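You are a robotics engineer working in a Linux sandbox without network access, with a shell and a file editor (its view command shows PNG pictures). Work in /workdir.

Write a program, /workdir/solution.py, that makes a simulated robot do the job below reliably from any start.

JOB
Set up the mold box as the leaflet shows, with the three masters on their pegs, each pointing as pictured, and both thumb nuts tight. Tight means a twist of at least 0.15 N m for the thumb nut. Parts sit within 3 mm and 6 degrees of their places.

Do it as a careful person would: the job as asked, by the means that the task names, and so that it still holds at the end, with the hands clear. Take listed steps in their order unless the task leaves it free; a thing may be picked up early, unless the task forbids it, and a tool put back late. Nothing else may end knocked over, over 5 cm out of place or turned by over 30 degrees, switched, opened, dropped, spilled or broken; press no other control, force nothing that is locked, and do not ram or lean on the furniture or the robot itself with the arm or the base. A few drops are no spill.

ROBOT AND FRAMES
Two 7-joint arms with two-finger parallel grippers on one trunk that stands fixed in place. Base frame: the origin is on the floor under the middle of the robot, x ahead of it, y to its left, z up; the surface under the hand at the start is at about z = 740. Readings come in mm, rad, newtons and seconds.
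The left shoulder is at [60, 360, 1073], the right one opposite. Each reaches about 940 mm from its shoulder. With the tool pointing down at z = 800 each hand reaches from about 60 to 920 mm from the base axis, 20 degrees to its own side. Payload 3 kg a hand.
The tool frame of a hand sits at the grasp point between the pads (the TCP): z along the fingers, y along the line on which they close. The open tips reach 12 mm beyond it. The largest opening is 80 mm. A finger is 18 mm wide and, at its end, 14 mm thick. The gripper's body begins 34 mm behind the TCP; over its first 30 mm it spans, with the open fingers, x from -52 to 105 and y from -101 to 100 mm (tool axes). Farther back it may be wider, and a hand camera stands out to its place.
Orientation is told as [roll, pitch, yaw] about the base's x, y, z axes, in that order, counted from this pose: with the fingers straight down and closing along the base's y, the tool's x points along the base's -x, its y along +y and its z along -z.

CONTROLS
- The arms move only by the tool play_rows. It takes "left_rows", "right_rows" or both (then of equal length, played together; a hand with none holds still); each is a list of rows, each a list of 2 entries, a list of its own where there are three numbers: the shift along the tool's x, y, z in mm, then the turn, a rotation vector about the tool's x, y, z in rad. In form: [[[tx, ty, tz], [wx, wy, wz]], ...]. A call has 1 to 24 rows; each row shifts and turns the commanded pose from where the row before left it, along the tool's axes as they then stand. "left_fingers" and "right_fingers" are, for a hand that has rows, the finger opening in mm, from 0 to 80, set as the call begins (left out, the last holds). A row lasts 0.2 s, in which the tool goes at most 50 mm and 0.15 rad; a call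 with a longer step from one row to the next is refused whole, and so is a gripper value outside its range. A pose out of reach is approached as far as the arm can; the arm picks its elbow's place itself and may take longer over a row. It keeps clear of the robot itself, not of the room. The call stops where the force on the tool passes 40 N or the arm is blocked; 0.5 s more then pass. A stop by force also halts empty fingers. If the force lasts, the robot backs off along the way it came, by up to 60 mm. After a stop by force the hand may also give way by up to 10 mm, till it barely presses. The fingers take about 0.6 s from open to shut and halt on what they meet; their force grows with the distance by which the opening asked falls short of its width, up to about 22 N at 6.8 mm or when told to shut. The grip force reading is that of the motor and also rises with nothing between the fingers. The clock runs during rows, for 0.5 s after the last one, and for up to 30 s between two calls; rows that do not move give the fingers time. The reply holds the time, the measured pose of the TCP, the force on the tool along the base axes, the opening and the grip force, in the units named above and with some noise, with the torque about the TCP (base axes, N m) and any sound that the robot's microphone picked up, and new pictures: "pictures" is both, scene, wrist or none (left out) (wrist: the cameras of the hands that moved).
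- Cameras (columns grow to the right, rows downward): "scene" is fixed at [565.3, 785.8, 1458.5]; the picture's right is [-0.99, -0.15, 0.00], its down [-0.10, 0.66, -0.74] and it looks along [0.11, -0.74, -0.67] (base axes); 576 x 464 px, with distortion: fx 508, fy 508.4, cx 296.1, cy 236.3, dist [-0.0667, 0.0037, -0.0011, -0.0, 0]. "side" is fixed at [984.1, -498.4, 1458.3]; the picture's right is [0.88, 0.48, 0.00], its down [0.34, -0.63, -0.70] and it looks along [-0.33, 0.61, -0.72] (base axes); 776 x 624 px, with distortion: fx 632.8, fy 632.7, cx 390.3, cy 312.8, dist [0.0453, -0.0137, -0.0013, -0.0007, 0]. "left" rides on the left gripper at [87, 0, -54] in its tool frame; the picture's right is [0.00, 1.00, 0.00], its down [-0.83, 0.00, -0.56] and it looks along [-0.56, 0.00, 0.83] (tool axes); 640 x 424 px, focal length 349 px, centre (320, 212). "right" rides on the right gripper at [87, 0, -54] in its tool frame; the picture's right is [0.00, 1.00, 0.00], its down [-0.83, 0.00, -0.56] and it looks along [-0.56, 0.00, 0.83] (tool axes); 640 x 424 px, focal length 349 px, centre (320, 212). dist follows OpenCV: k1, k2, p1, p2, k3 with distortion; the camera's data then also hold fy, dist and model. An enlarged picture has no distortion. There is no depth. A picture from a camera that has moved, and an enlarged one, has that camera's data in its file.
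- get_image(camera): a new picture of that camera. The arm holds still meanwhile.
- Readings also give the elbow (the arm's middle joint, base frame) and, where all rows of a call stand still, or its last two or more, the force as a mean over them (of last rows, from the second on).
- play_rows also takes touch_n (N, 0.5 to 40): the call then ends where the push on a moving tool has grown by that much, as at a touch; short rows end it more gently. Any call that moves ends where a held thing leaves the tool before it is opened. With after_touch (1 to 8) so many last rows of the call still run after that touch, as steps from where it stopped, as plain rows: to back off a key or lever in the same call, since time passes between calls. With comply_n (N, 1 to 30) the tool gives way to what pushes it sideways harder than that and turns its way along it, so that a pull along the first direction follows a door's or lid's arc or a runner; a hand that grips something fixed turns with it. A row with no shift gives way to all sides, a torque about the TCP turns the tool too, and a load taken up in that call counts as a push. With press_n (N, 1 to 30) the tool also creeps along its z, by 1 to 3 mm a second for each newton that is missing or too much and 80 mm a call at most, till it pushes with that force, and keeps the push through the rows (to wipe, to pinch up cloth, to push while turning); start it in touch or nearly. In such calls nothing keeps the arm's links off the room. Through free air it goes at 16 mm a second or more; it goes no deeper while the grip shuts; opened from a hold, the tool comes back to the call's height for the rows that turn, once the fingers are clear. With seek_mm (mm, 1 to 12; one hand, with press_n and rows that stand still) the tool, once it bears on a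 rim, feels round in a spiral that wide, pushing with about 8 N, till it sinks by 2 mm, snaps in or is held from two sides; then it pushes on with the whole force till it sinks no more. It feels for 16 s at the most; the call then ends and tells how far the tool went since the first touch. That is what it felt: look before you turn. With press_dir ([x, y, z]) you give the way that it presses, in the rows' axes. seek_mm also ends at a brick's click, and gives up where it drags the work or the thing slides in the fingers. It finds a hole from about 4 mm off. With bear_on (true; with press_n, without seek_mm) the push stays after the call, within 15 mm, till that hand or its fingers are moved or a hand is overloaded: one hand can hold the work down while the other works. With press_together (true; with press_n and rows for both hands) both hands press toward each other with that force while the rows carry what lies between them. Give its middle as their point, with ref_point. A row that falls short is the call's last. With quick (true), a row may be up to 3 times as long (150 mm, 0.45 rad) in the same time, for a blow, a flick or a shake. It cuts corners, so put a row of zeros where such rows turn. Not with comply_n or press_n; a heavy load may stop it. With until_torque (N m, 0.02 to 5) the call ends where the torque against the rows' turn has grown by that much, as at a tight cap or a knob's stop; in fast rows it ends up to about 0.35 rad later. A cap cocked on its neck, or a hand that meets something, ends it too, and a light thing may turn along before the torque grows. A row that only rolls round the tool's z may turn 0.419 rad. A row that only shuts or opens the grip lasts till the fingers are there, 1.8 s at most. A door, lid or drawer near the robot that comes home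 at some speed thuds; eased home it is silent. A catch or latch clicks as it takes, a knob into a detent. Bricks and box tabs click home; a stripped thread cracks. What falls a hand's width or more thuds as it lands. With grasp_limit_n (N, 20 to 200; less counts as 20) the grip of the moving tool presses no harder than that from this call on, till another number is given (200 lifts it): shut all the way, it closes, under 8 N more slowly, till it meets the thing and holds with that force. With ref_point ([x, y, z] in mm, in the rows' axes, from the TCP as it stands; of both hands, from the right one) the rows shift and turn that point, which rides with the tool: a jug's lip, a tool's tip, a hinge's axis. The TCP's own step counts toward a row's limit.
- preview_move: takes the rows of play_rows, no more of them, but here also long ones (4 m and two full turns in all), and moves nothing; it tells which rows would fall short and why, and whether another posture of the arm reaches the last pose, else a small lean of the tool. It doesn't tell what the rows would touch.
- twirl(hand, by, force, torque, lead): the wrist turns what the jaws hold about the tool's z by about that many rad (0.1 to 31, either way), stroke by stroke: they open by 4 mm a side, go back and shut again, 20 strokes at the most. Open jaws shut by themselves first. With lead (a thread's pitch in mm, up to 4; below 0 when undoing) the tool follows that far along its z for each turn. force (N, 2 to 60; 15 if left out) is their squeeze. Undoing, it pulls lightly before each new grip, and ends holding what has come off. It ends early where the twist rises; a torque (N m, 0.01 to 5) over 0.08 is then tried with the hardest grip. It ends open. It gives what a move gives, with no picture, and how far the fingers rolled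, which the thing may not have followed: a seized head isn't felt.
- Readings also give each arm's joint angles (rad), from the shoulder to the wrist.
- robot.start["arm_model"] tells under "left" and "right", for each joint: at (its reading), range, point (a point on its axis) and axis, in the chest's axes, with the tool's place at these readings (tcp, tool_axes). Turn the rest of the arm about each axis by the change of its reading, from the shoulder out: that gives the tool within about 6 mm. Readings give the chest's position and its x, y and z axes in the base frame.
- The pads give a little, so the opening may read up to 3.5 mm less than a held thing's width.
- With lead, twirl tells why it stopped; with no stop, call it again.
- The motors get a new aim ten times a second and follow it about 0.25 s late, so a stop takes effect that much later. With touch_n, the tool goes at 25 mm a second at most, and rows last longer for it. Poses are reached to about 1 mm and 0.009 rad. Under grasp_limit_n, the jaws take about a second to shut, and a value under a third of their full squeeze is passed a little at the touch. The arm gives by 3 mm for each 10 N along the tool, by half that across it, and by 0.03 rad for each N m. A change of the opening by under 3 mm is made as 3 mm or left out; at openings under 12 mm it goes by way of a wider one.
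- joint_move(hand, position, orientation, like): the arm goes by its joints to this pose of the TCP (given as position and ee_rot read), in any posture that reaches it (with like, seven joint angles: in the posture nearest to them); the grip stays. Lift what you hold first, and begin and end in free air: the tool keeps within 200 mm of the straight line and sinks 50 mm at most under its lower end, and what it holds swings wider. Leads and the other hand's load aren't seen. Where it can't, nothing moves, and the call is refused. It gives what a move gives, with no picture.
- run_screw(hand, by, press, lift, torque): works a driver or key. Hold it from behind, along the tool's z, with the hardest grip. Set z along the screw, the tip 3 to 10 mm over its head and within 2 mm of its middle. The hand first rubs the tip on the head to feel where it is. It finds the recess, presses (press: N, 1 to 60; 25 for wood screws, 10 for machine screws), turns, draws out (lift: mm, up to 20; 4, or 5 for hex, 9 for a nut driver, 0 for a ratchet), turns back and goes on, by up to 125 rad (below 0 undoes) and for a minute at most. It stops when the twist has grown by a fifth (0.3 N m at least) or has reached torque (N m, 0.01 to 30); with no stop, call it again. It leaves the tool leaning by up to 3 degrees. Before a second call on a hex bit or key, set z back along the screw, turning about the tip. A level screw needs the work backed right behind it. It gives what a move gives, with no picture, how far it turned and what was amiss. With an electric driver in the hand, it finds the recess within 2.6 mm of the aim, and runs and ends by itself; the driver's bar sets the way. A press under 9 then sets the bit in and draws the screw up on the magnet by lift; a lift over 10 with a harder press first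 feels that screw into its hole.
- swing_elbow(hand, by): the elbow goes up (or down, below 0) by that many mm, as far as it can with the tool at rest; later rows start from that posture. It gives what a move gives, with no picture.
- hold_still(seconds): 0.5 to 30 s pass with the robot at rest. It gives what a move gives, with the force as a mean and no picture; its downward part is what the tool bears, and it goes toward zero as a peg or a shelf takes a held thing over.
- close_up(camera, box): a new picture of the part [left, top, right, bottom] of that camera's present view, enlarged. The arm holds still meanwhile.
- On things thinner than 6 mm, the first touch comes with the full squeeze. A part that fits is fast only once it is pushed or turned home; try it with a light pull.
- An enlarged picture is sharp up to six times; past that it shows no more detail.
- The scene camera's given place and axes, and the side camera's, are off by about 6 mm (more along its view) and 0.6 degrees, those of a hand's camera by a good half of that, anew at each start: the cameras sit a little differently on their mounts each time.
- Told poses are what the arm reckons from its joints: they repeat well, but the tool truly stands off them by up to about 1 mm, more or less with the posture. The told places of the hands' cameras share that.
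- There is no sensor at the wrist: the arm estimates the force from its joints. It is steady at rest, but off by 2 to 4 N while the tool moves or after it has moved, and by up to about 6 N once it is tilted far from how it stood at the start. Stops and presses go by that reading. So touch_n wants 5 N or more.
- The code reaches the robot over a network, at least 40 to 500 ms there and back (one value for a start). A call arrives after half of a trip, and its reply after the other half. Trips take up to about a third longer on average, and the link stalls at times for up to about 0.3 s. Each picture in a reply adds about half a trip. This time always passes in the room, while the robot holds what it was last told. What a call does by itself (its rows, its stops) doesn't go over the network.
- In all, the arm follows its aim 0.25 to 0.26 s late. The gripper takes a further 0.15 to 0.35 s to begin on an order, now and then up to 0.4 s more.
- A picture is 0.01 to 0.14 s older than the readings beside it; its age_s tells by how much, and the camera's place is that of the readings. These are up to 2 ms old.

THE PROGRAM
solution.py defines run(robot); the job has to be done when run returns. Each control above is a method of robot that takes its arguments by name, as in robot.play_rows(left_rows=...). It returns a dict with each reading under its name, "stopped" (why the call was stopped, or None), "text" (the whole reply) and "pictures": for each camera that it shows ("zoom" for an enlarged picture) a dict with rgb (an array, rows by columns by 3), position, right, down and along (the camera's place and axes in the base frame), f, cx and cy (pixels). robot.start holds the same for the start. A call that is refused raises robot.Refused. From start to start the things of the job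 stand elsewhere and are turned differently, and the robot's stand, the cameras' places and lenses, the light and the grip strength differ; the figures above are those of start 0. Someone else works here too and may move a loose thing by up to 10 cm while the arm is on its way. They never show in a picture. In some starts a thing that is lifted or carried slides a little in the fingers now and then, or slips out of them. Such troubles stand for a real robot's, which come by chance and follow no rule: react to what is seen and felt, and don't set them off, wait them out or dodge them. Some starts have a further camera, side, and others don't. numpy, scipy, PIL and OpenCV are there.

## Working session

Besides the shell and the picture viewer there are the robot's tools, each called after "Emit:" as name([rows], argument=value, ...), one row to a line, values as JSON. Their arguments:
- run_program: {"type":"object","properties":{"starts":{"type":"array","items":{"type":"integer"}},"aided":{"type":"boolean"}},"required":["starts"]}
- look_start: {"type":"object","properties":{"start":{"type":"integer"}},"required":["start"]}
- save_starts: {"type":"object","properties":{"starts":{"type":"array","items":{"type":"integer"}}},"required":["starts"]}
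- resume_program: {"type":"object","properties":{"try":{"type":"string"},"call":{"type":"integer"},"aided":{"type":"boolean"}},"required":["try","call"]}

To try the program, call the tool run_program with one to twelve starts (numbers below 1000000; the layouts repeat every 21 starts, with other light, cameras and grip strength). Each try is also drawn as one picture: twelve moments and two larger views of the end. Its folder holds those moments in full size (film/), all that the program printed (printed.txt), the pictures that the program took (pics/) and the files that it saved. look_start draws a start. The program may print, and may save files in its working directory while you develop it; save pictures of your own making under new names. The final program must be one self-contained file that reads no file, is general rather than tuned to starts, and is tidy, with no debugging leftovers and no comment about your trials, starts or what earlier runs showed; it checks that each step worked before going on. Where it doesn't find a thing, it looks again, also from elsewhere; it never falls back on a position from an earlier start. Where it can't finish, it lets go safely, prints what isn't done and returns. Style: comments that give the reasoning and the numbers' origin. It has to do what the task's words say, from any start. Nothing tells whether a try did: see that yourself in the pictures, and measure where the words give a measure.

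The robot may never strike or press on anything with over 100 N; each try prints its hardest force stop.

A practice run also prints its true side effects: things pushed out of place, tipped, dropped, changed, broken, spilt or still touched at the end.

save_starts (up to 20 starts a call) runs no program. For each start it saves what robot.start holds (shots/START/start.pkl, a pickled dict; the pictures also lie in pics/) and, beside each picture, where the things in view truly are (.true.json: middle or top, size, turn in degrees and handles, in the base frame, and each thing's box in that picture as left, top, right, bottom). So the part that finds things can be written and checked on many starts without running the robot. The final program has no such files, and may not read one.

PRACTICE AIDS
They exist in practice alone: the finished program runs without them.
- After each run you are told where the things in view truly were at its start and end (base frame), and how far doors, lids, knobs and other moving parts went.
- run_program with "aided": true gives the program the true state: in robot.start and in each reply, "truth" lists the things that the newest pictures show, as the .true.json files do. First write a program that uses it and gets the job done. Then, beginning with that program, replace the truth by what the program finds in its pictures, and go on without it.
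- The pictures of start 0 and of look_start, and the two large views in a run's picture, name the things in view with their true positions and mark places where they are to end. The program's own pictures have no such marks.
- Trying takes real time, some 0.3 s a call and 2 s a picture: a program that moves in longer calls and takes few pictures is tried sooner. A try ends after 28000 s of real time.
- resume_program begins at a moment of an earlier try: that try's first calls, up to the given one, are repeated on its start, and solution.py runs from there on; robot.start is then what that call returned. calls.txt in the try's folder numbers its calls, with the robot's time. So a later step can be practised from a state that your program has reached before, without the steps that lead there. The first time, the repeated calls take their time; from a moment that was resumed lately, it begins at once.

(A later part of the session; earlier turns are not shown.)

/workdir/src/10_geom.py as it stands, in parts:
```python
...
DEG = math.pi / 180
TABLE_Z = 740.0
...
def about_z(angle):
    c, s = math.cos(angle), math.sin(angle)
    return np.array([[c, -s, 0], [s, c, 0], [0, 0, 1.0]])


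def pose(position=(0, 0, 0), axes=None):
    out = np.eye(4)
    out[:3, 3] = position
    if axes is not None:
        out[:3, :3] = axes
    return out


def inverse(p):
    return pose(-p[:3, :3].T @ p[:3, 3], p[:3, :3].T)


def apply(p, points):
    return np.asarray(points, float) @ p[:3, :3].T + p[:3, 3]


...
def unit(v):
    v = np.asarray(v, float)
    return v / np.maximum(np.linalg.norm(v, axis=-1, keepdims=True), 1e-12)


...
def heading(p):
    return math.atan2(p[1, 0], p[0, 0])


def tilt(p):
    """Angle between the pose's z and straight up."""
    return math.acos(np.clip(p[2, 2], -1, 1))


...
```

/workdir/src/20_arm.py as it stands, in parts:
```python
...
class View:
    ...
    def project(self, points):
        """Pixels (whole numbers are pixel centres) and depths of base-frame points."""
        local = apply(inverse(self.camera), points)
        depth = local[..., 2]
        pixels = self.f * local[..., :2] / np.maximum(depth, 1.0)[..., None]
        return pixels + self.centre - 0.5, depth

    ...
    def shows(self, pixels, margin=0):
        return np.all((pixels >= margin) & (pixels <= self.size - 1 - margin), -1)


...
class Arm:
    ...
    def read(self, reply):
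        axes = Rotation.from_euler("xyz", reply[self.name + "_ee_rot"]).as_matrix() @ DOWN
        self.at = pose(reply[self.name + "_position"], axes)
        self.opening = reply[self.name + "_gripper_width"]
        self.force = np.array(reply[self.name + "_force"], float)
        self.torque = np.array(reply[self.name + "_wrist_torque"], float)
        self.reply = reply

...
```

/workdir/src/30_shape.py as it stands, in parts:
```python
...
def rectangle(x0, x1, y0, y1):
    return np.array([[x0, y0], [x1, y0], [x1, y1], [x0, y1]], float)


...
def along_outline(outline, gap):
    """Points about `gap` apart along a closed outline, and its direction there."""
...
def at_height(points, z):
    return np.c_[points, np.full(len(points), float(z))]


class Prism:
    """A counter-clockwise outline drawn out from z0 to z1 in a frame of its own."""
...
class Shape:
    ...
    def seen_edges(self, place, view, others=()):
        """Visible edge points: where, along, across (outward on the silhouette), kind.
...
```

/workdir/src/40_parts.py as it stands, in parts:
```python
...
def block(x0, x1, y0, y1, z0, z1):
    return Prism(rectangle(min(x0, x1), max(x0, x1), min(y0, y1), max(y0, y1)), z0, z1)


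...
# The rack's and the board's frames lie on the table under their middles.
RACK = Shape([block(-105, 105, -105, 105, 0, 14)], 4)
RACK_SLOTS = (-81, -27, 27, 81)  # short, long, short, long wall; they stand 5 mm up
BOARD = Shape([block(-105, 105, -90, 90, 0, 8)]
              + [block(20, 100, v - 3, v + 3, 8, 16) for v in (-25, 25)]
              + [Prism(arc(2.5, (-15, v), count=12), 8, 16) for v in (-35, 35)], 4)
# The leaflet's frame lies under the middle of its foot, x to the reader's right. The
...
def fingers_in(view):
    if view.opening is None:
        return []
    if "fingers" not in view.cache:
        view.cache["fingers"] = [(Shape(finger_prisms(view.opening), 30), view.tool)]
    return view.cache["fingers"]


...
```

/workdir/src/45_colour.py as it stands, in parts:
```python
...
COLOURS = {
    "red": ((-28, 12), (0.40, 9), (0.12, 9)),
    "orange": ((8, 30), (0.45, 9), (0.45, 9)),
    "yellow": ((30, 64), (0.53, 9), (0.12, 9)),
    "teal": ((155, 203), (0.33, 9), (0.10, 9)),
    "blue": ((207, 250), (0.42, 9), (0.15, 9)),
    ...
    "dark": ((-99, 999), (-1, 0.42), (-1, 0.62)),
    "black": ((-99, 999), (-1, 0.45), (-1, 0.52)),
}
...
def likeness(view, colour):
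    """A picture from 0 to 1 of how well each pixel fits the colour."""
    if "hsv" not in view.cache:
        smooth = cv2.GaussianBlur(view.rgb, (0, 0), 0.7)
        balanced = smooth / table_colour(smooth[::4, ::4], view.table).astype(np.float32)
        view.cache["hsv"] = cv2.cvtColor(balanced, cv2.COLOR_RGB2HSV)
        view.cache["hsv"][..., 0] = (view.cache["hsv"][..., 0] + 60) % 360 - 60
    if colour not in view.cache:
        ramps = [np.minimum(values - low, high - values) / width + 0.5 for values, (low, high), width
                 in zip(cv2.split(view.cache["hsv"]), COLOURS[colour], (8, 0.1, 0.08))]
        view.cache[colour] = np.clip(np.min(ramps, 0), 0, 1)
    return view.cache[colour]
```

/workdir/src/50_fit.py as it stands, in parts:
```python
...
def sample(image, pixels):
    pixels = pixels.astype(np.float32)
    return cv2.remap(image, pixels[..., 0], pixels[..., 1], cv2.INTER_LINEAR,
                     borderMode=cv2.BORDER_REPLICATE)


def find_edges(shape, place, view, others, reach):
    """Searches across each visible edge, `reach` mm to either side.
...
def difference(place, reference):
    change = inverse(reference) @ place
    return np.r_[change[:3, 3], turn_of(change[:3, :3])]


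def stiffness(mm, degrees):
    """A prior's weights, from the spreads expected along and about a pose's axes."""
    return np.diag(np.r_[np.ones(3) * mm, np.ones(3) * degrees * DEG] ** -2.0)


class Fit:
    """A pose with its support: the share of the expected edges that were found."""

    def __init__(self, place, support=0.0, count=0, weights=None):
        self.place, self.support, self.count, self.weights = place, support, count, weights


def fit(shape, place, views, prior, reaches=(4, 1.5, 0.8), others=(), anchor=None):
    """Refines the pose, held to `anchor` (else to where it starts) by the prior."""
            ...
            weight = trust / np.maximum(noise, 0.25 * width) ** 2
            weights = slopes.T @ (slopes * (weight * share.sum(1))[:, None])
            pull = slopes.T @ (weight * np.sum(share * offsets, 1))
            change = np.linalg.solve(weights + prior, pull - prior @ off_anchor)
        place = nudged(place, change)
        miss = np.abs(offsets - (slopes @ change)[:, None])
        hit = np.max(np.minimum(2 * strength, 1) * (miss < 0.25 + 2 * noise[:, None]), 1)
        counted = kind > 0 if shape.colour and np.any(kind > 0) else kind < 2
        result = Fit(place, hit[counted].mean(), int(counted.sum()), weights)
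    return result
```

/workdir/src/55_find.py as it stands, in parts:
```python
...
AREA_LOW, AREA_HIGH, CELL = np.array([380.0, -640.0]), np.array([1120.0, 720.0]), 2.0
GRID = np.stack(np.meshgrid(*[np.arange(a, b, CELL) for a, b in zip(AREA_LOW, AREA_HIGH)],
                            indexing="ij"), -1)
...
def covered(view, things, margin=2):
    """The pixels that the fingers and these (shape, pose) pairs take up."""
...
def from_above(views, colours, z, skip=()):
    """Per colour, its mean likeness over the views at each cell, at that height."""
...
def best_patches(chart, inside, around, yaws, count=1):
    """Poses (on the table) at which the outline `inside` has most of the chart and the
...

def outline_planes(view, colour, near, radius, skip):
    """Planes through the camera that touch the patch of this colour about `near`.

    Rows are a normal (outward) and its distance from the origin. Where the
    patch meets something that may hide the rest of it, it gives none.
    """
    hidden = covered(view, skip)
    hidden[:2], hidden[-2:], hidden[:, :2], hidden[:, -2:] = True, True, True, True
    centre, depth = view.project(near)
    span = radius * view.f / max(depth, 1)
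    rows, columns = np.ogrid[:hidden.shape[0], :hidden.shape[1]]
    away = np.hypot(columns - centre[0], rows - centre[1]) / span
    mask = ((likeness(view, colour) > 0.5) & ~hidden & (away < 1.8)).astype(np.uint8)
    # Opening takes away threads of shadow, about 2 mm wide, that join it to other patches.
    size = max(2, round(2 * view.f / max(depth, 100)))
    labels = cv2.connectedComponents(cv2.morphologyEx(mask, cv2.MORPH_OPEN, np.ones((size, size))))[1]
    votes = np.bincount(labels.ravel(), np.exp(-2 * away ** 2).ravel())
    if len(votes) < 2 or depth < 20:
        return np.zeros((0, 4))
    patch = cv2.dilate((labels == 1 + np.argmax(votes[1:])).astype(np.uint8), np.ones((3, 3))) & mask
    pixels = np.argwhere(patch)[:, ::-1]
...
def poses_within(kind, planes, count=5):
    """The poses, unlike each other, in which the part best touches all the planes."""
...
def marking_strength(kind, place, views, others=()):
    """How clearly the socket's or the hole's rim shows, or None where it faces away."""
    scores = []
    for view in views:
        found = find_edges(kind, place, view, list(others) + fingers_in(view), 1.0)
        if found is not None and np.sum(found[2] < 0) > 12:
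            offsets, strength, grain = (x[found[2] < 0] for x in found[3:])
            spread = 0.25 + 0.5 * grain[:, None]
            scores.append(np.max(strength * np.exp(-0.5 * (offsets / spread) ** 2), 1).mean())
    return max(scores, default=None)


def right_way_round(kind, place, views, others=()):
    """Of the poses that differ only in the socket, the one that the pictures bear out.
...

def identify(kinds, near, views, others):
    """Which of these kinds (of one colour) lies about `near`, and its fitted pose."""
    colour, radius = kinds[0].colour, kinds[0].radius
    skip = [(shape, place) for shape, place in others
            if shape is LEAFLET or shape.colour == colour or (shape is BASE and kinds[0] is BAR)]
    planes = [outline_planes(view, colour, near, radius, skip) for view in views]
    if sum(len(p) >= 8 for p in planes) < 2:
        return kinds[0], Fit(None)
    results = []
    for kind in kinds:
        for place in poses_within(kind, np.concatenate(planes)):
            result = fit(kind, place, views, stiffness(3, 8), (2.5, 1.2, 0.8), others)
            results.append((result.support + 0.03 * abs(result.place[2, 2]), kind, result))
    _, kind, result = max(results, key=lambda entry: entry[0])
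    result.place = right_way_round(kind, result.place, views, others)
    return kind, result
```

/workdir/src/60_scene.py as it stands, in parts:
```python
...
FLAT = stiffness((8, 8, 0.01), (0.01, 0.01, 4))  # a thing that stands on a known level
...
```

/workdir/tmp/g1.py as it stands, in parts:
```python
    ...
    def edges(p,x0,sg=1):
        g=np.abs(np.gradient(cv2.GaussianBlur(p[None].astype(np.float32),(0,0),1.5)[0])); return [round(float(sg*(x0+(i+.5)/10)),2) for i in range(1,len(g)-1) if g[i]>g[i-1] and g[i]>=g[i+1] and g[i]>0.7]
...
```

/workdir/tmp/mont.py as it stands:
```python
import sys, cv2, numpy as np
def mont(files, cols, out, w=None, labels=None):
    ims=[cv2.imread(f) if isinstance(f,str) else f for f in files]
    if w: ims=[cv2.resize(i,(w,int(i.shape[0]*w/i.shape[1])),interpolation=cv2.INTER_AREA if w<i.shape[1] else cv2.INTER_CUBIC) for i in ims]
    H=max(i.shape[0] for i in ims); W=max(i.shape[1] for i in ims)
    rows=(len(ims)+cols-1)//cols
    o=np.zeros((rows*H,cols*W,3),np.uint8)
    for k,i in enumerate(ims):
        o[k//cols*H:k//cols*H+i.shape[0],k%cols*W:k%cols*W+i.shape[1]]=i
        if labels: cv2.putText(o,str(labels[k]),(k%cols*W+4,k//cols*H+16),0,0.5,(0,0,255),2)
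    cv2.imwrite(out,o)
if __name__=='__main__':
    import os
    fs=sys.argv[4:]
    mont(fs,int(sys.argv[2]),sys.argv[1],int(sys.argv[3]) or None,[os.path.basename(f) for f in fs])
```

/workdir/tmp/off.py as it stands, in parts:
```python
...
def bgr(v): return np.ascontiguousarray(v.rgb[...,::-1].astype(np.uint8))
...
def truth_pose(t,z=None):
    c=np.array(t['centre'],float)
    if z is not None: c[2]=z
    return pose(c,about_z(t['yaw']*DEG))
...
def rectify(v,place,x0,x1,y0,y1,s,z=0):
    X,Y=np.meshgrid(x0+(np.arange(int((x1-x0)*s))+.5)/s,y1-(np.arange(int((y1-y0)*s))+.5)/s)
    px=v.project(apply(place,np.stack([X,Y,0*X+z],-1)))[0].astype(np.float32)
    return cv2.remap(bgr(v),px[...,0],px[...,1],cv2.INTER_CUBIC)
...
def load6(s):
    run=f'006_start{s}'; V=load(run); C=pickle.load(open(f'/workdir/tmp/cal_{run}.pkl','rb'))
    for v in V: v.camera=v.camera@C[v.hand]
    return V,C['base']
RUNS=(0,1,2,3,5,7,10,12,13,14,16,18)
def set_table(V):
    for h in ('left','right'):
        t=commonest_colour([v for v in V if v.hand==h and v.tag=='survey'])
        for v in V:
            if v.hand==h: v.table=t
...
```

View /workdir/tmp/m1.png

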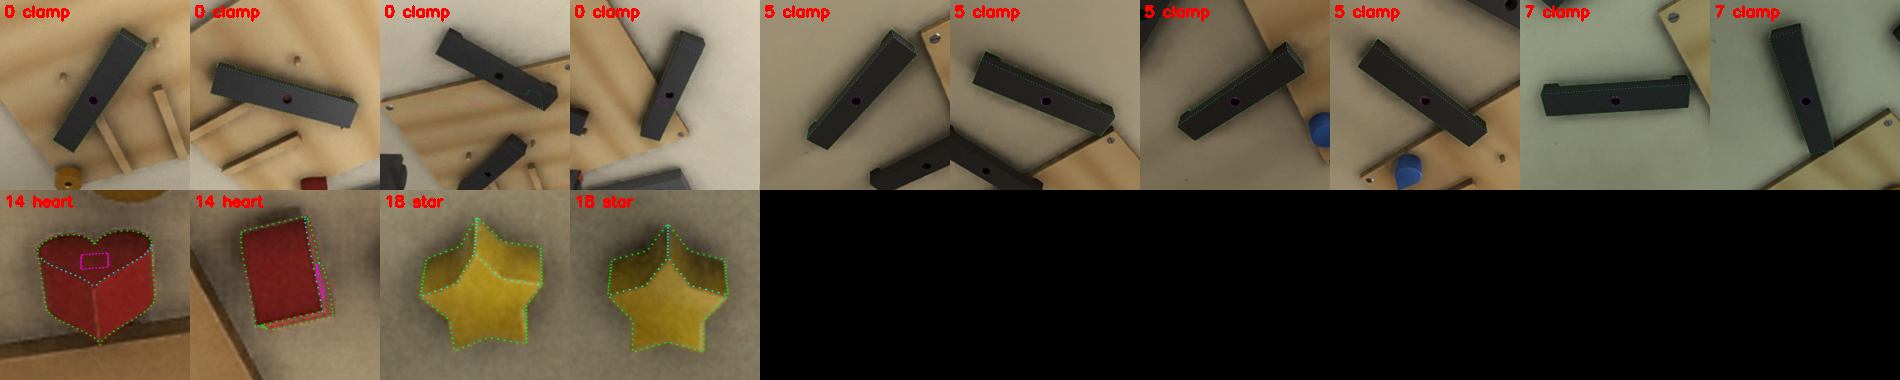

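```bash
cd /workdir; cat > tmp/t7.py <<'E'
exec(open('/workdir/tmp/off.py').read())
V,B=load6(0); set_table(V); C=[v for v in V if v.tag=='close' and v.truth['centre'][0]==643]
ims=[]
for v in C:
    likeness(v,'black'); ims+=[bgr(v),cv2.cvtColor(np.clip(v.cache['hsv'][...,2]*200,0,255).astype(np.uint8),8)//20*20,cv2.cvtColor((likeness(v,'black')*255).astype(np.uint8),8)]
mont(ims,3,'tmp/m1.png',w=480)
for s in RUNS:
    V,B=load6(s); set_table(V); o=[]
    for v in V:
        if v.tag=='close' and v.truth['name']=='clamp bar':
            t=v.truth; P=truth_pose(t); likeness(v,'black')
            px=v.project(apply(P,[(u,0,4) for u in np.r_[-35:-8,8:35]]))[0]; h=sample(v.cache['hsv'],px[None])[0]; o.append(f'{np.median(h[:,2]):.2f}/{np.median(h[:,1]):.2f}')
    print(s,*o)
E
python3 tmp/t7.py
```

```text
0 0.30/0.16 0.41/0.18 0.26/0.14 0.33/0.16
1 0.28/0.17 0.40/0.18 0.28/0.16 0.30/0.17
2 0.27/0.15 0.30/0.16 0.28/0.14 0.29/0.14
3 0.28/0.14 0.25/0.12 0.27/0.15 0.27/0.14
5 0.28/0.14 0.29/0.14 0.27/0.14 0.30/0.15
7 0.28/0.21 0.29/0.20 0.27/0.20 0.32/0.20
10 0.29/0.14 0.33/0.15 0.32/0.17 0.38/0.19
12 0.27/0.15 0.33/0.17 0.28/0.19 0.24/0.14
13 0.26/0.13 0.33/0.17 0.25/0.14 0.33/0.17
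14 0.28/0.12 0.26/0.10 0.28/0.14 0.24/0.10
16 0.31/0.15 0.36/0.16 0.28/0.13 0.37/0.16
18 0.28/0.17 0.32/0.19 0.24/0.15 0.34/0.19
```

View /workdir/tmp/m1.png

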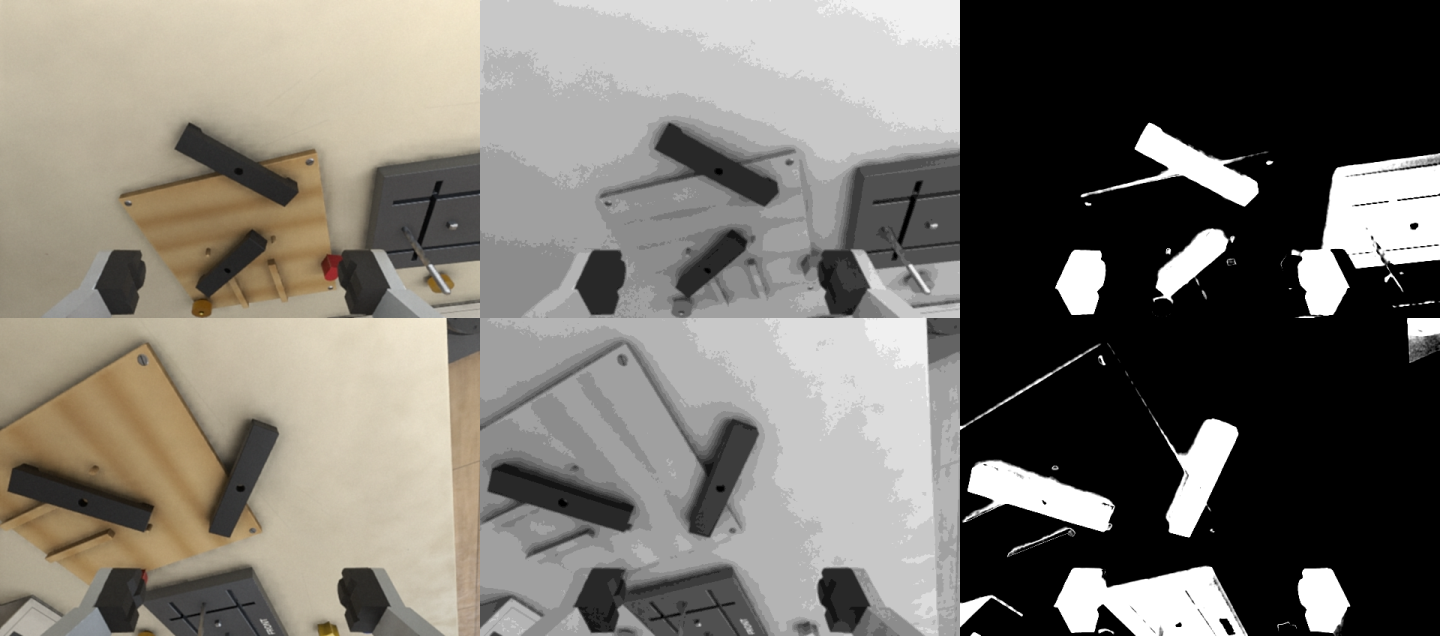

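```bash
cd /workdir; cat > tmp/t7.py <<'E'
exec(open('/workdir/tmp/off.py').read())
D=[]
for s in RUNS:
    V,B=load6(s); set_table(V); C=[v for v in V if v.tag=='close' and v.truth['name']=='clamp bar']
    lt=[t for v in V for t in (getattr(v,'all',None) or []) if t['name']=='leaflet'][0]
    D+=[(C[i:i+2],[(BASE,B),(LEAFLET,truth_pose(lt,740)@pose((0,-96,0)))]) for i in (0,2)]
for c in (((-99,999),(-1,.45),(-1,.52)),((-99,999),(-1,.45),(-1,.44)),((150,300),(.03,.45),(-1,.52)),((150,300),(.06,.45),(-1,.52)),((150,300),(.05,.45),(-1,.46))):
    COLOURS['black']=c; R=[]
    for C,o in D:
        for v in C: v.cache.pop('black',None)
        t=C[0].truth; k,f=identify([BAR],np.array(t['centre']),C,o)
        R.append((f.support,np.abs(apply(f.place,k.middle)-t['centre']).max(),abs(tilt(f.place)/DEG-t['tilt'])))
    R=np.array(R); print(c,np.sort(R[:,0])[[0,1,5,12]],np.sort(R[:,1])[[12,-2,-1]],np.sort(R[:,2])[[12,-2,-1]])
E
python3 tmp/t7.py
```

```text
((-99, 999), (-1, 0.45), (-1, 0.52)) [0.38  0.453 0.757 0.807] [ 0.885  1.728 31.307] [  0.649  13.53  174.69 ]
((-99, 999), (-1, 0.45), (-1, 0.44)) [0.602 0.753 0.82  0.897] [ 0.877  1.741 11.027] [ 0.621  2.286 50.761]
((150, 300), (0.03, 0.45), (-1, 0.52)) [0.4   0.514 0.565 0.676] [1.139 4.36  5.837] [  2.662 153.447 170.375]
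((150, 300), (0.06, 0.45), (-1, 0.52)) [0.286 0.436 0.532 0.64 ] [2.343 6.573 7.322] [ 31.483 132.432 167.718]
((150, 300), (0.05, 0.45), (-1, 0.46)) [0.388 0.397 0.573 0.639] [ 1.516 12.717 16.67 ] [  6.891 112.087 114.35 ]
```

```bash
cd /workdir; python3 - <<'E'
s=open('src/45_colour.py').read()
s=s.replace('''    "black": ((-99, 999), (-1, 0.45), (-1, 0.52)),''','''    "black": ((-99, 999), (-1, 0.45), (-1, 0.45)),''')
s=s.replace('''        ramps = [np.minimum(values - low, high - values) / width + 0.5 for values, (low, high), width
                 in zip(cv2.split(view.cache["hsv"]), COLOURS[colour], (8, 0.1, 0.08))]''','''        # A bar's sheen (0.4) and its shadow (0.45) come close, so black fades slowly.
        widths = (8, 0.1, 0.3 if colour == "black" else 0.08)
        ramps = [np.minimum(values - low, high - values) / width + 0.5 for values, (low, high), width
                 in zip(cv2.split(view.cache["hsv"]), COLOURS[colour], widths)]''')
open('src/45_colour.py','w').write(s)
s=open('src/55_find.py').read()
s=s.replace("def outline_planes(view, colour, near, radius, skip):","def outline_planes(view, colour, level, near, radius, skip):").replace("(likeness(view, colour) > 0.5) & ~hidden","(likeness(view, colour) > level) & ~hidden")
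i=s.index("    planes = [outline_planes(view")
s=s[:i]+'''    best, best_score = (kinds[0], Fit(None)), 0
    for level in (0.55, 0.8, 0.25):
        planes = [outline_planes(view, colour, level, near, radius, skip) for view in views]
        for kind in kinds if sum(len(p) >= 8 for p in planes) >= 2 else ():
            for place in poses_within(kind, np.concatenate(planes)):
                result = fit(kind, place, views, stiffness(3, 8), (2.5, 1.2, 0.8), others)
                score = result.support + 0.02 * (abs(result.place[2, 2]) + result.place[2, 2])
                if score > best_score:
                    result.place = right_way_round(kind, result.place, views, others)
                    best, best_score = (kind, result), score
        if best_score > 0.88:
            break
    return best


'''
s=s.replace('''        found = find_edges(kind, place, view, list(others) + fingers_in(view), 1.0)
        if found is not None and np.sum(found[2] < 0) > 12:''','''        # At a grazing view the rim can't be told from the face's own edges.
        facing = unit(place[:3, 3] - view.camera[:3, 3]) @ place[:3, 2]
        found = find_edges(kind, place, view, list(others) + fingers_in(view), 1.0)
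        if facing > 0.35 and found is not None and np.sum(found[2] < 0) > 12:''').replace('''"""How clearly the socket's or the hole's rim shows, or None where it faces away."""''','''"""How clearly a master's socket shows, or None where it faces away."""''')
open('src/55_find.py','w').write(s)
E
time python3 tmp/t5.py; python3 - <<'E'
exec(open('/workdir/tmp/off.py').read())
V,B=load6(14); set_table(V); C=[v for v in V if v.tag=='close' and v.truth['name']=='heart master']
k,f=identify([HEART],np.array(C[0].truth['centre']),C,[]); print([marking_strength(k,f.place@t,C) for t in k.looks])
for s in RUNS:
  V,B=load6(s); set_table(V); o=[]
  for n,k in (('heart master',HEART),('drop master',DROP),('star master',STAR)):
    C=[v for v in V if v.tag=='close' and v.truth['name']==n]
    k,f=identify([k],np.array(C[0].truth['centre']),C,[]); o.append(round(max([marking_strength(k,f.place@t,C) or 0 for t in k.looks]),2))
  print(o,end=' ')
E
```

```text
10 thumb nut thumb nut sup 0.92 n 116 [ 1.4 -1.1  0.8] yaw 0.0 tilt 39.7/0 0.4s BAD
14 heart master heart sup 0.93 n 154 [ 1.1  0.6 -0.5] yaw -3.3 tilt 94.2/90 0.2s BAD
18 star master star sup 0.85 n 175 [ 0.4 -3.2 -0.7] yaw -0.1 tilt 2.2/0 0.4s BAD
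[None, np.float64(0.13233032627075578)]
[np.float64(0.04), np.float64(0.05), np.float64(0.04)] [np.float64(0.03), np.float64(0.06), np.float64(0.1)] [np.float64(0.09), np.float64(0.04), np.float64(0.07)] [np.float64(0.16), np.float64(0.11), np.float64(0.16)] [np.float64(0.11), np.float64(0.04), np.float64(0.14)] [np.float64(0.03), np.float64(0.09), np.float64(0.16)] [np.float64(0.08), np.float64(0.08), np.float64(0.12)] [np.float64(0.13), np.float64(0.06), np.float64(0.07)] [np.float64(0.13), np.float64(0.14), np.float64(0.17)] [np.float64(0.13), np.float64(0.11), np.float64(0.08)] [np.float64(0.02), np.float64(0.09), np.float64(0.14)] [np.float64(0.15), np.float64(0.16), np.float64(0.18)] 
real	0m28.594s
user	0m28.226s
sys	0m0.732s
```

```bash
cd /workdir; python3 - <<'E'
s=open('src/50_fit.py').read()
s=s.replace('''    """A pose with its support: the share of the expected edges that were found."""

    def __init__(self, place, support=0.0, count=0, weights=None):
        self.place, self.support, self.count, self.weights = place, support, count, weights
''','''    """A pose with the share of the expected edges that were found: its support.

    For a coloured part that counts the silhouette, and `detail` the lines within.
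    """

    def __init__(self, place, support=0.0, detail=0.0, count=0, weights=None):
        self.place, self.support, self.detail = place, support, detail
        self.count, self.weights = count, weights
''').replace('''        result = Fit(place, hit[counted].mean(), int(counted.sum()), weights)''','''        result = Fit(place, hit[counted].mean(), hit[~counted].sum() / (np.sum(~counted) + 5),
                     int(counted.sum()), weights)''')
open('src/50_fit.py','w').write(s)
s=open('src/55_find.py').read()
s=s.replace('''                score = result.support + 0.02 * (abs(result.place[2, 2]) + result.place[2, 2])
''','''                score = result.support + 0.2 * result.detail + 0.05 * (tilt(result.place) < 8 * DEG)
''').replace("if best_score > 0.88:","if best[1].support > 0.85:")
open('src/55_find.py','w').write(s)
s=open('src/45_colour.py').read()
s=s.replace('''    "wood":''','''    "table": ((-99, 999), (-1, 0.12), (0.8, 9)),
    "wood":''')
open('src/45_colour.py','w').write(s)
s=open('src/60_scene.py').read()
s+='''def find_flat(shape, starts, views):
    """The best fit of a thing that stands on the table, from these rough poses."""
    return max((fit(shape, start, views, FLAT, (6, 3, 1.5)) for start in starts),
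               key=lambda result: result.support)


def read_drawing(view, leaflet):
    """Each master's seat on the base as the leaflet's drawing from above has it, or None."""
    place = fit(LEAFLET, leaflet, [view], stiffness(4, 1), (3, 1.5, 0.8)).place @ DRAWING

    def mean_likeness(colour, points, seat):
        pixels = view.project(apply(place, DRAWING_SCALE * apply(seat, at_height(points, 0))))[0]
        return sample(likeness(view, colour), pixels[None]).mean()

    # The triangle tells which way round the base is drawn.
    heart_of_triangle = (TRIANGLE + TRIANGLE.mean(0)) / 2
    marks = [mean_likeness("orange", heart_of_triangle, way) for way in (np.eye(4), HALF_TURN)]
    if max(marks) < 0.3:
        return None
    if marks[1] > marks[0]:
        place = place @ HALF_TURN
    seats = {}
    for kind in MASTERS:
        rim, ways = along_outline(kind.prisms[0].outline, 1.0)
        outward = ways[:, ::-1] * (1, -1)
        options = [pose((k * PEG_PITCH, 0, 0), about_z(q * math.pi / 2))
                   for k in (-1, 0, 1) for q in range(4)]
        scores = np.array([mean_likeness(kind.colour, rim - 1.2 * outward, seat)
                           - mean_likeness(kind.colour, rim + 0.8 * outward, seat) for seat in options])
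        if scores.max() < 0.5 or scores.max() - np.sort(scores)[-2] < 0.08:
            return None
        DEBUG.append(np.sort(scores)[-2:])
        seats[kind] = options[np.argmax(scores)]
    return seats if len({seat[0, 3] for seat in seats.values()}) == 3 else None


class Part:
    def __init__(self, kind, place):
        self.kind, self.place = kind, place

    @property
    def middle(self):
        return apply(self.place, self.kind.middle)


class Scene:
    """The fixtures, the base, the parts that lie about and those that sit in the box."""

    def __init__(self, views, base):
        self.base, self.loose, self.seated = base, [], []
        table, wood, white = from_above(views, ["table", "wood", "white"], TABLE_Z + 6)
        rows = cv2.blur(table.mean(1)[:, None], (1, 3))[:, 0]
        self.table_edge = GRID[np.argmax(rows[4:110] - rows[:106]) + 2, 0, 0]
        wood[GRID[..., 0] < self.table_edge] = 0
        near_square = np.arange(-8, 9, 2) * DEG
        woods = best_patches(wood, rectangle(-105, 105, -98, 98), rectangle(-125, 125, -118, 118),
                             near_square, 2)
        woods = [[place @ pose((0, v, 0)) for v in (-8, 0, 8)] for place in woods]
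        # The rack is the one under the long walls.
        teal = from_above(views, ["teal"], TABLE_Z + 40)[0]
        woods.sort(key=lambda starts: teal[np.abs(GRID - starts[1][:2, 3]).max(2) < 105].sum())
        self.board, self.rack = (find_flat(shape, starts, views).place
                                 for shape, starts in zip((BOARD, RACK), woods))
        white[GRID[..., 0] < self.table_edge + 100] = 0
        feet = best_patches(white, rectangle(-210, 210, 0, 20), rectangle(-240, 240, -20, 20),
                            np.arange(-120, -59, 1.5) * DEG, 2)
        self.leaflet = find_flat(LEAFLET, [foot @ pose((u, v, 0)) for foot in feet
                                           for u in (-5, 5) for v in (-8, 0, 8)], views).place
        for k, x in enumerate(RACK_SLOTS):
            self.loose.append(Part(LONG_WALL if k % 2 else SHORT_WALL,
                                   self.rack @ pose((x, 0, 5), about_z(math.pi / 2))))

    def things(self, without=None):
        """All that is known to stand on the table, as (shape, pose) pairs."""
        return ([(BASE, self.base), (RACK, self.rack), (BOARD, self.board), (LEAFLET, self.leaflet)]
                + [(kind, self.base @ seat) for kind, seat in self.seated]
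                + [(part.kind, part.place) for part in self.loose if part is not without])

    def level(self, point):
        """The height of the flat top under a point."""
        for shape, place in self.things()[:3]:
            slab, local = shape.prisms[0], apply(inverse(place), point)
            if np.all(np.abs(local[:2]) < slab.outline.max(0)):
                return place[2, 3] + slab.z1
        return TABLE_Z

    def shown(self, kind, place, views, others):
        """The share of the part's visible outline that has its colour just inside, or None."""
        values = []
        for view in views:
            points, _, across, sort = kind.seen_edges(place, view, others + fingers_in(view))
            pixels = view.project((points - 2 * across)[sort > 0])[0]
            if len(pixels) > 15:
                values.append(sample(likeness(view, kind.colour), pixels[None])[0])
        return np.concatenate(values).mean() if values else None

    def update(self, views, families):
        """Forgets parts of these families that are gone from their places, and finds new ones."""
        for kinds in families:
            for part in [part for part in self.loose if part.kind in kinds]:
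                share = self.shown(part.kind, part.place, views, self.things(part))
                if share is not None and share < 0.3:
                    self.loose.remove(part)
            for near in self.patches(kinds, views):
                kind, result = identify(kinds, near, views, self.things())
                if result.support > 0.55:
                    self.loose.append(Part(kind, result.place))
                DEBUG.append((kind.name, near, result.support))

    def patches(self, kinds, views):
        """Middles of the patches of the kinds' colour that no known thing accounts for."""
        skip, found = look_alikes(kinds[0], self.things()), []
        chart = from_above(views, [kinds[0].colour], TABLE_Z + 14, skip)[0]
        chart[GRID[..., 0] < self.table_edge + 4] = 0
        chart[apply(inverse(self.leaflet), at_height(GRID.reshape(-1, 2), 0))[:, 1].reshape(chart.shape) > 120] = 0
        mask = cv2.morphologyEx((chart > 0.4).astype(np.uint8), cv2.MORPH_OPEN, np.ones((3, 3)))
        _, _, stats, middles = cv2.connectedComponentsWithStats(mask)
        # In mm^2, a patch is from a third to four times the part's face.
        face = np.prod(np.sort(np.ptp(kinds[0].corners, axis=0))[1:])
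        for size, middle in zip(stats[1:, cv2.CC_STAT_AREA] * CELL ** 2, middles[1:]):
            if 0.15 * face < size < 4 * face:
                found.append(np.r_[AREA_LOW + CELL * middle[::-1], TABLE_Z + 12])
        return found


FAMILIES = ((HEART,), (DROP,), (STAR, NUT), (BAR,))


'''
open('src/60_scene.py','w').write(s)
s=open('src/55_find.py').read()
s=s.replace('''    skip = [(shape, place) for shape, place in others
            if shape is LEAFLET or shape.colour == colour or (shape is BASE and kinds[0] is BAR)]
''','''    skip = look_alikes(kinds[0], others)
''').replace('''def identify(''','''def look_alikes(kind, things):
    """Those of the things whose colour could pass for this kind's."""
    return [(shape, place) for shape, place in things
            if shape is LEAFLET or shape.colour == kind.colour or (shape is BASE and kind is BAR)]


def identify(''')
open('src/55_find.py','w').write(s)
E
cat > tmp/t8.py <<'E'
exec(open('/workdir/tmp/off.py').read())
import time
DEBUG=[]
for s in ([int(a) for a in sys.argv[1:]] or RUNS):
    V,B=load6(s); set_table(V); W=[v for v in V if v.tag=='survey']; A=[t for v in V if v.tag in('survey','start') for t in v.all]
    t0=time.time(); S=Scene(W,B); t1=time.time(); DEBUG.clear(); S.update(W,FAMILIES); t2=time.time()
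    lt=[t for t in A if t['name']=='leaflet'][0]; L=truth_pose(lt,740)@pose((0,-96,0)); w=min(t['centre'] for t in A if 'wall' in t['name'])
    print(s,'edge',S.table_edge-w[0],'leaf',(difference(S.leaflet,L)*[1,1,1,57,57,57])[[0,1,5]].round(1),'rack',(S.rack[:2,3]-w[:2]-(81,0)).round(1),round(heading(S.rack)/DEG,1),'board',(S.board[:2,3]-w[:2]-(81,-479)).round(1),round(heading(S.board)/DEG,1),f'{t1-t0:.1f} {t2-t1:.1f}s',len(S.loose),[(n,c[:2].round(),round(float(u),2)) for n,c,u in DEBUG if u<.7])
    for p in S.loose[4:]:
        t=min(A,key=lambda t:np.linalg.norm(p.middle-t['centre'])); d=p.middle-t['centre']
        if p.kind.name not in t['name'] or np.abs(d).max()>4 or abs(tilt(p.place)/DEG-t['tilt'])>8: print('      ',p.kind.name,t['name'],d.round(1),round(tilt(p.place)/DEG),t['tilt'])
    DEBUG.clear(); r=read_drawing([v for v in V if v.tag=='leafz'][0],S.leaflet)
    print('      ',r and [(k.name,int(p[0,3]),round(heading(p)/DEG)) for k,p in r.items()],*[d.round(2) for d in DEBUG])
E
time python3 tmp/t8.py
```

```text
0 edge -196.0 leaf [ 0.2  2.  -0.3] rack [1.6 0.4] -0.1 board [0.8 8.1] -0.1 1.6 8.5s 11 []
       None [0.31 0.7 ]
1 edge -194.0 leaf [-0.1 -0.1 -0.4] rack [ 0.8 -0.1] -0.1 board [-0.   8.4] 0.0 1.4 9.0s 11 []
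       None [0.31 0.71]Traceback (most recent call last):
  File "/workdir/tmp/t8.py", line 7, in <module>
    lt=[t for t in A if t['name']=='leaflet'][0]; L=truth_pose(lt,740)@pose((0,-96,0)); w=min(t['centre'] for t in A if 'wall' in t['name'])
       ~~~~~~~~~~~~~~~~~~~~~~~~~~~~~~~~~~~~~~^^^
IndexError: list index out of range

real	0m29.573s
user	0m33.366s
sys	0m1.241s
```

```bash
cd /workdir; python3 - <<'E'
s=open('src/40_parts.py').read()
s=s.replace("RACK = Shape([block(-105, 105, -105, 105, 0, 14)], 4)","RACK = Shape([block(-105, 105, -105, 105, 0, 14)], 4, \"wood\")")
s=s.replace("for v in (-35, 35)], 4)","for v in (-35, 35)], 4, \"wood\", edged=1)")
open('src/40_parts.py','w').write(s)
s=open('src/60_scene.py').read()
s=s.replace('''        if scores.max() < 0.5 or scores.max() - np.sort(scores)[-2] < 0.08:
            return None
        DEBUG.append(np.sort(scores)[-2:])
''','''        DEBUG.append(np.sort(scores)[-2:])
        if scores.max() < 0.3 or scores.max() - np.sort(scores)[-2] < 0.08:
            return None
''').replace("rim - 1.2 * outward","rim - 1.5 * outward").replace("rim + 0.8 * outward","rim + 0.5 * outward")
s=s.replace('''                kind, result = identify(kinds, near, views, self.things())
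''','''                kind, result = identify(kinds, near, nearest_views(views, near), self.things())
''').replace('''class Part:''','''def nearest_views(views, point, count=3):
    """The views that show the point largest, clear of the picture's edge and the fingers."""
    def distance(view):
        pixels, depth = view.project(point)
        clear = view.shows(pixels, 15) and not covered(view, [], 15)[tuple(pixels.astype(int)[::-1])]
        return depth / view.f + (0 if clear else 100)
    return sorted(views, key=distance)[:count]


class Part:''')
open('src/60_scene.py','w').write(s)
E
sed -i "s/lt=\[t for t in A if t\['name'\]=='leaflet'\]\[0\]/lt=[t for v in V for t in (getattr(v,'all',None) or []) if t['name']=='leaflet'][0]/" tmp/t8.py; export OMP_NUM_THREADS=1 OPENBLAS_NUM_THREADS=1; time python3 tmp/t8.py
```

```text
0 edge -196.0 leaf [ 0.2  2.  -0.3] rack [1.5 0.4] -0.0 board [0.9 8.1] -0.1 1.6 4.5s 11 [('star', array([645., 173.]), 0.68)]
       [('heart', -34, 180), ('star', 0, 0), ('drop', 34, 0)] [0.3  0.67] [0.27 0.38] [0.31 0.6 ]
1 edge -194.0 leaf [-0.1 -0.1 -0.4] rack [ 0.6 -0.1] -0.1 board [-0.   8.4] 0.0 1.5 3.9s 11 []
       None [0.3  0.68] [0.32 0.35]
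2 edge -196.0 leaf [-0.3 -0.1 -0.4] rack [ 0. -0.] -0.0 board [0.4 8.4] 0.0 1.5 4.5s 11 []
       None
3 edge -194.0 leaf [-0.3  0.2  0.3] rack [0.6 1.9] 0.0 board [-0.3 10.5] 0.0 1.5 4.9s 11 []
       [('heart', -34, 180), ('star', 0, 0), ('drop', 34, 0)] [0.3  0.71] [0.29 0.4 ] [0.29 0.63]
5 edge -200.0 leaf [0.6 0.2 0.4] rack [-0.7  0.8] 0.1 board [0.4 9. ] 0.1 1.4 4.4s 11 []
       None [0.26 0.57] [0.29 0.3 ]
7 edge -196.0 leaf [ 0.9  1.5 -0.2] rack [1.7 0.2] -0.0 board [1.4 8.5] -0.1 1.5 3.6s 11 []
       thumb nut thumb nut [ 0.5 -0.9 -0.3] 9 0
       None [0.04 0.04]
10 edge -194.0 leaf [ 0.9 -0.1 -0.2] rack [ 1.1 -0. ] -0.1 board [-0.1  8.2] -0.2 1.6 4.5s 11 []
       None
12 edge -194.0 leaf [ 0.7  0.2 -0.1] rack [0.4 0.2] -0.1 board [0.3 8.2] -0.0 1.6 5.8s 11 []
       [('heart', -34, 180), ('star', 0, 0), ('drop', 34, 0)] [0.3  0.67] [0.28 0.41] [0.29 0.57]
13 edge -196.0 leaf [ 2.8  1.7 -0. ] rack [ 1.9 -0.5] -0.1 board [1.2 7.7] -0.2 1.5 4.8s 11 []
       None [0.29 0.64] [0.23 0.25]
14 edge -194.0 leaf [-1.1 -2.5  0.3] rack [-1.5  1.8] 0.0 board [-1.1 10. ] 0.2 1.6 4.3s 11 []
       None [0.29 0.67] [0.31 0.31]
16 edge -194.0 leaf [ 0.1 -0.  -0.1] rack [0.9 0.1] -0.0 board [0.7 9. ] 0.0 1.5 3.7s 11 [('clamp bar', array([963.,  92.]), 0.0)]
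       None [0.21 0.46] [0.27 0.27]
18 edge -194.0 leaf [ 0.   1.7 -0.3] rack [0.8 0.3] 0.0 board [0.8 8.6] -0.1 1.6 4.4s 11 []
       None [0.29 0.64] [0.27 0.3 ]
real	1m15.463s
user	1m15.724s
sys	0m1.196s
```

```bash
cd /workdir; python3 - <<'E'
s=open('src/60_scene.py').read()
i=s.index('def read_drawing'); j=s.index('def nearest_views')
s=s[:i]+'''def read_drawing(view, leaflet):
    """Each master's seat on the base as the leaflet's drawing from above has it, or None."""
    place = fit(LEAFLET, leaflet, [view], stiffness(4, 1), (3, 1.5, 0.8)).place @ DRAWING
    slips = np.mgrid[-6:7, -6:7].reshape(2, -1, 1).transpose(1, 2, 0) / 2  # up to 3 mm each way

    def mean_likeness(colour, points, seat):
        drawn = DRAWING_SCALE * apply(seat, at_height((points + slips).reshape(-1, 2), 0))
        pixels = view.project(apply(place, drawn))[0].reshape(len(slips), -1, 2)
        return sample(likeness(view, colour), pixels).mean(1)

    # The triangle tells which way round the base is drawn.
    core = (TRIANGLE + 2 * TRIANGLE.mean(0)) / 3
    marks = [mean_likeness("orange", core, way).max() for way in (np.eye(4), HALF_TURN)]
    DEBUG.append(np.array(marks))
    if abs(marks[0] - marks[1]) < 0.2:
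        return None
    if marks[1] > marks[0]:
        place = place @ HALF_TURN
    seats = {}
    options = [pose((k * PEG_PITCH, 0, 0), about_z(q * math.pi / 2)) for k in (-1, 0, 1) for q in range(4)]
    for kind in MASTERS:
        # A square peg leaves four ways to point. The drawn outline is a 1 mm dark line.
        rim, ways = along_outline(kind.prisms[0].outline, 1.0)
        outward = ways[:, ::-1] * (1, -1)
        scores = [np.max(mean_likeness(kind.colour, rim - 1.6 * outward, seat)
                         - mean_likeness(kind.colour, rim + 0.4 * outward, seat)) for seat in options]
        DEBUG.append(np.sort(scores)[-2:])
        if max(scores) < 0.3 or max(scores) - sorted(scores)[-2] < 0.08:
            return None
        seats[kind] = options[np.argmax(scores)]
    return seats if len({seat[0, 3] for seat in seats.values()}) == 3 else None


'''+s[j:]
open('src/60_scene.py','w').write(s)
E
cat > tmp/t9.py <<'E'
exec(open('/workdir/tmp/off.py').read())
DEBUG=[]; ims=[]
for s in RUNS:
    V,B=load6(s); set_table(V); W=[v for v in V if v.tag=='survey']; S=Scene(W,B)
    v=[v for v in V if v.tag=='leafz'][0]
    DEBUG.clear(); r=read_drawing(v,S.leaflet)
    print(s,r and [(k.name,int(p[0,3]),round(heading(p)/DEG)) for k,p in r.items()],*[d.round(2) for d in DEBUG])
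    if s in (2,5,12,13):
        U=[v for v in V if v.tag in('survey','close')]
        for hw in (3,3.5):
          f=[fit(Shape([Prism(rectangle(-40,40,-hw,hw),-.01,0)],2),S.board@pose((60,u,18)),U,stiffness(4,.05),(3,1.5,1,.7)) for u in (-25,25)]
          print('     ',hw,*[((inverse(S.board)@q.place)[:3,3].round(1),round(float(q.support),2)) for q in f])
E
python3 tmp/t9.py
```

```text
0 [('heart', -34, 180), ('star', 0, 0), ('drop', 34, 0)] [0.92 0.  ] [0.35 0.7 ] [0.27 0.38] [0.45 0.55]
1 None [0.93 0.  ] [0.35 0.7 ] [0.32 0.34]
2 None [0.87 0.  ] [0.35 0.68] [0.29 0.3 ]
      3 (array([ 60. , -24.9,  15.3]), 0.91) (array([60. , 25.1, 15.3]), 0.91)
      3.5 (array([ 59.9, -24.8,  15.5]), 0.97) (array([59.9, 25.3, 15.5]), 0.96)
3 [('heart', -34, 180), ('star', 0, 0), ('drop', 34, 0)] [0.97 0.  ] [0.37 0.72] [0.29 0.4 ] [0.48 0.58]
5 None [0.83 0.  ] [0.32 0.66] [0.29 0.29]
      3 (array([ 59.8, -24.5,  15.3]), 0.82) (array([59.7, 25.3, 15.5]), 0.81)
      3.5 (array([ 59.3, -25. ,  15.7]), 0.94) (array([59.5, 24.9, 15.7]), 0.91)
7 None [0.86 0.  ] [0.06 0.06]
10 None [0.93 0.  ] [0.35 0.69] [0.31 0.33]
12 None [0.98 0.  ] [0.35 0.68] [0.28 0.41] [0.47 0.53]
      3 (array([ 60.2, -24.9,  15.2]), 0.84) (array([60.1, 25.4, 15.2]), 0.82)
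      3.5 (array([ 60. , -24.7,  15.7]), 0.87) (array([59.9, 25.4, 15.7]), 0.86)
13 None [0.8 0. ] [0.34 0.67] [0.25 0.26]
      3 (array([ 59.1, -25. ,  16.1]), 0.91) (array([59.1, 24.8, 16.1]), 0.87)
      3.5 (array([ 59. , -24.9,  16.4]), 1.0) (array([58.9, 24.9, 16.4]), 0.97)
14 None [0.95 0.  ] [0.35 0.68] [0.32 0.32]
16 None [0.99 0.  ] [0.31 0.55] [0.28 0.29]
18 None [0.83 0.  ] [0.36 0.68] [0.28 0.31]
```

```bash
cd /workdir; python3 - <<'E'
s=open('src/60_scene.py').read()
s=s.replace('''        return sample(likeness(view, colour), pixels).mean(1)

    # The triangle''','''        # Weighted by brightness, the dark line round each figure counts as outside it.
        return sample(likeness(view, colour) * view.cache["hsv"][..., 2], pixels).mean(1)

    # The triangle''')
s=s.replace('''        scores = [np.max(mean_likeness(kind.colour, rim - 1.6 * outward, seat)
                         - mean_likeness(kind.colour, rim + 0.4 * outward, seat)) for seat in options]
        DEBUG.append(np.sort(scores)[-2:])
        if max(scores) < 0.3 or max(scores) - sorted(scores)[-2] < 0.08:''','''        scores = [np.max(mean_likeness(kind.colour, rim - 1.2 * outward, seat)
                         - mean_likeness(kind.colour, rim + 0.4 * outward, seat)) for seat in options]
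        DEBUG.append(np.sort(scores)[-2:])
        if max(scores) < 0.15 or sorted(scores)[-2] > 0.87 * max(scores):''').replace(" The drawn outline is a 1 mm dark line.","")
open('src/60_scene.py','w').write(s)
s=open('src/40_parts.py').read()
s=s.replace("block(20, 100, v - 3, v + 3, 8, 16)","block(20, 100, v - 3.8, v + 3.8, 8, 16)")
open('src/40_parts.py','w').write(s)
E
sed -i 's/if s in (2,5,12,13):/if 0:/' tmp/t9.py; python3 tmp/t9.py
```

```text
0 [('heart', -34, 180), ('star', 0, 0), ('drop', 34, 0)] [0.64 0.  ] [0.18 0.37] [0.18 0.24] [0.23 0.33]
1 [('heart', -34, 180), ('star', 0, 0), ('drop', 34, 0)] [0.64 0.  ] [0.17 0.35] [0.2  0.23] [0.23 0.34]
2 None [0.6 0. ] [0.17 0.34] [0.18 0.18]
3 [('heart', -34, 180), ('star', 0, 0), ('drop', 34, 0)] [0.7 0. ] [0.19 0.37] [0.19 0.27] [0.24 0.34]
5 None [0.63 0.  ] [0.18 0.36] [0.2  0.22]
7 None [0.59 0.  ] [0.02 0.02]
10 None [0.7 0. ] [0.19 0.38] [0.21 0.21]
12 [('heart', -34, 180), ('star', 0, 0), ('drop', 34, 0)] [0.68 0.  ] [0.18 0.36] [0.18 0.28] [0.23 0.32]
13 None [0.56 0.  ] [0.17 0.32] [0.16 0.16]
14 [('heart', -34, 180), ('star', 0, 0), ('drop', 34, 0)] [0.68 0.  ] [0.19 0.37] [0.2  0.23] [0.25 0.39]
16 None [0.87 0.  ] [0.18 0.33] [0.2  0.21]
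18 None [0.59 0.  ] [0.18 0.34] [0.17 0.18]
```

```bash
cd /workdir; cat > tmp/t7.py <<'E'
exec(open('/workdir/tmp/off.py').read())
DEBUG=[]; ims=[]
for s in (2,12,13):
    V,B=load6(s); set_table(V); W=[v for v in V if v.tag=='survey']; S=Scene(W,B)
    v=[v for v in V if v.tag=='leafz'][0]
    P=fit(LEAFLET,S.leaflet,[v],stiffness(4,1),(3,1.5,.8)).place@DRAWING; k=DRAWING_SCALE
    im=rectify(v,P,-55*k,55*k,-22*k,22*k,6/k)
    for kind,x,a in ((HEART,-34,math.pi),(STAR,0,0),(DROP,34,0)):
        o=apply(pose((x,0,0),about_z(a)),at_height(kind.prisms[0].outline,0)); cv2.polylines(im,[np.round(np.c_[(o[:,0]+55)*6,(22-o[:,1])*6]).astype(np.int32)],True,(0,255,0),1)
    ims.append(im)
    v.rgb=np.dstack([likeness(v,'yellow')*v.cache['hsv'][...,2]*255]*3).clip(0,255); ims.append(rectify(v,P,-55*k,55*k,-22*k,22*k,6/k))
mont(ims[::2]+ims[1::2],3,'tmp/m1.png')
E
python3 tmp/t7.py
```

```text
(no output)
```

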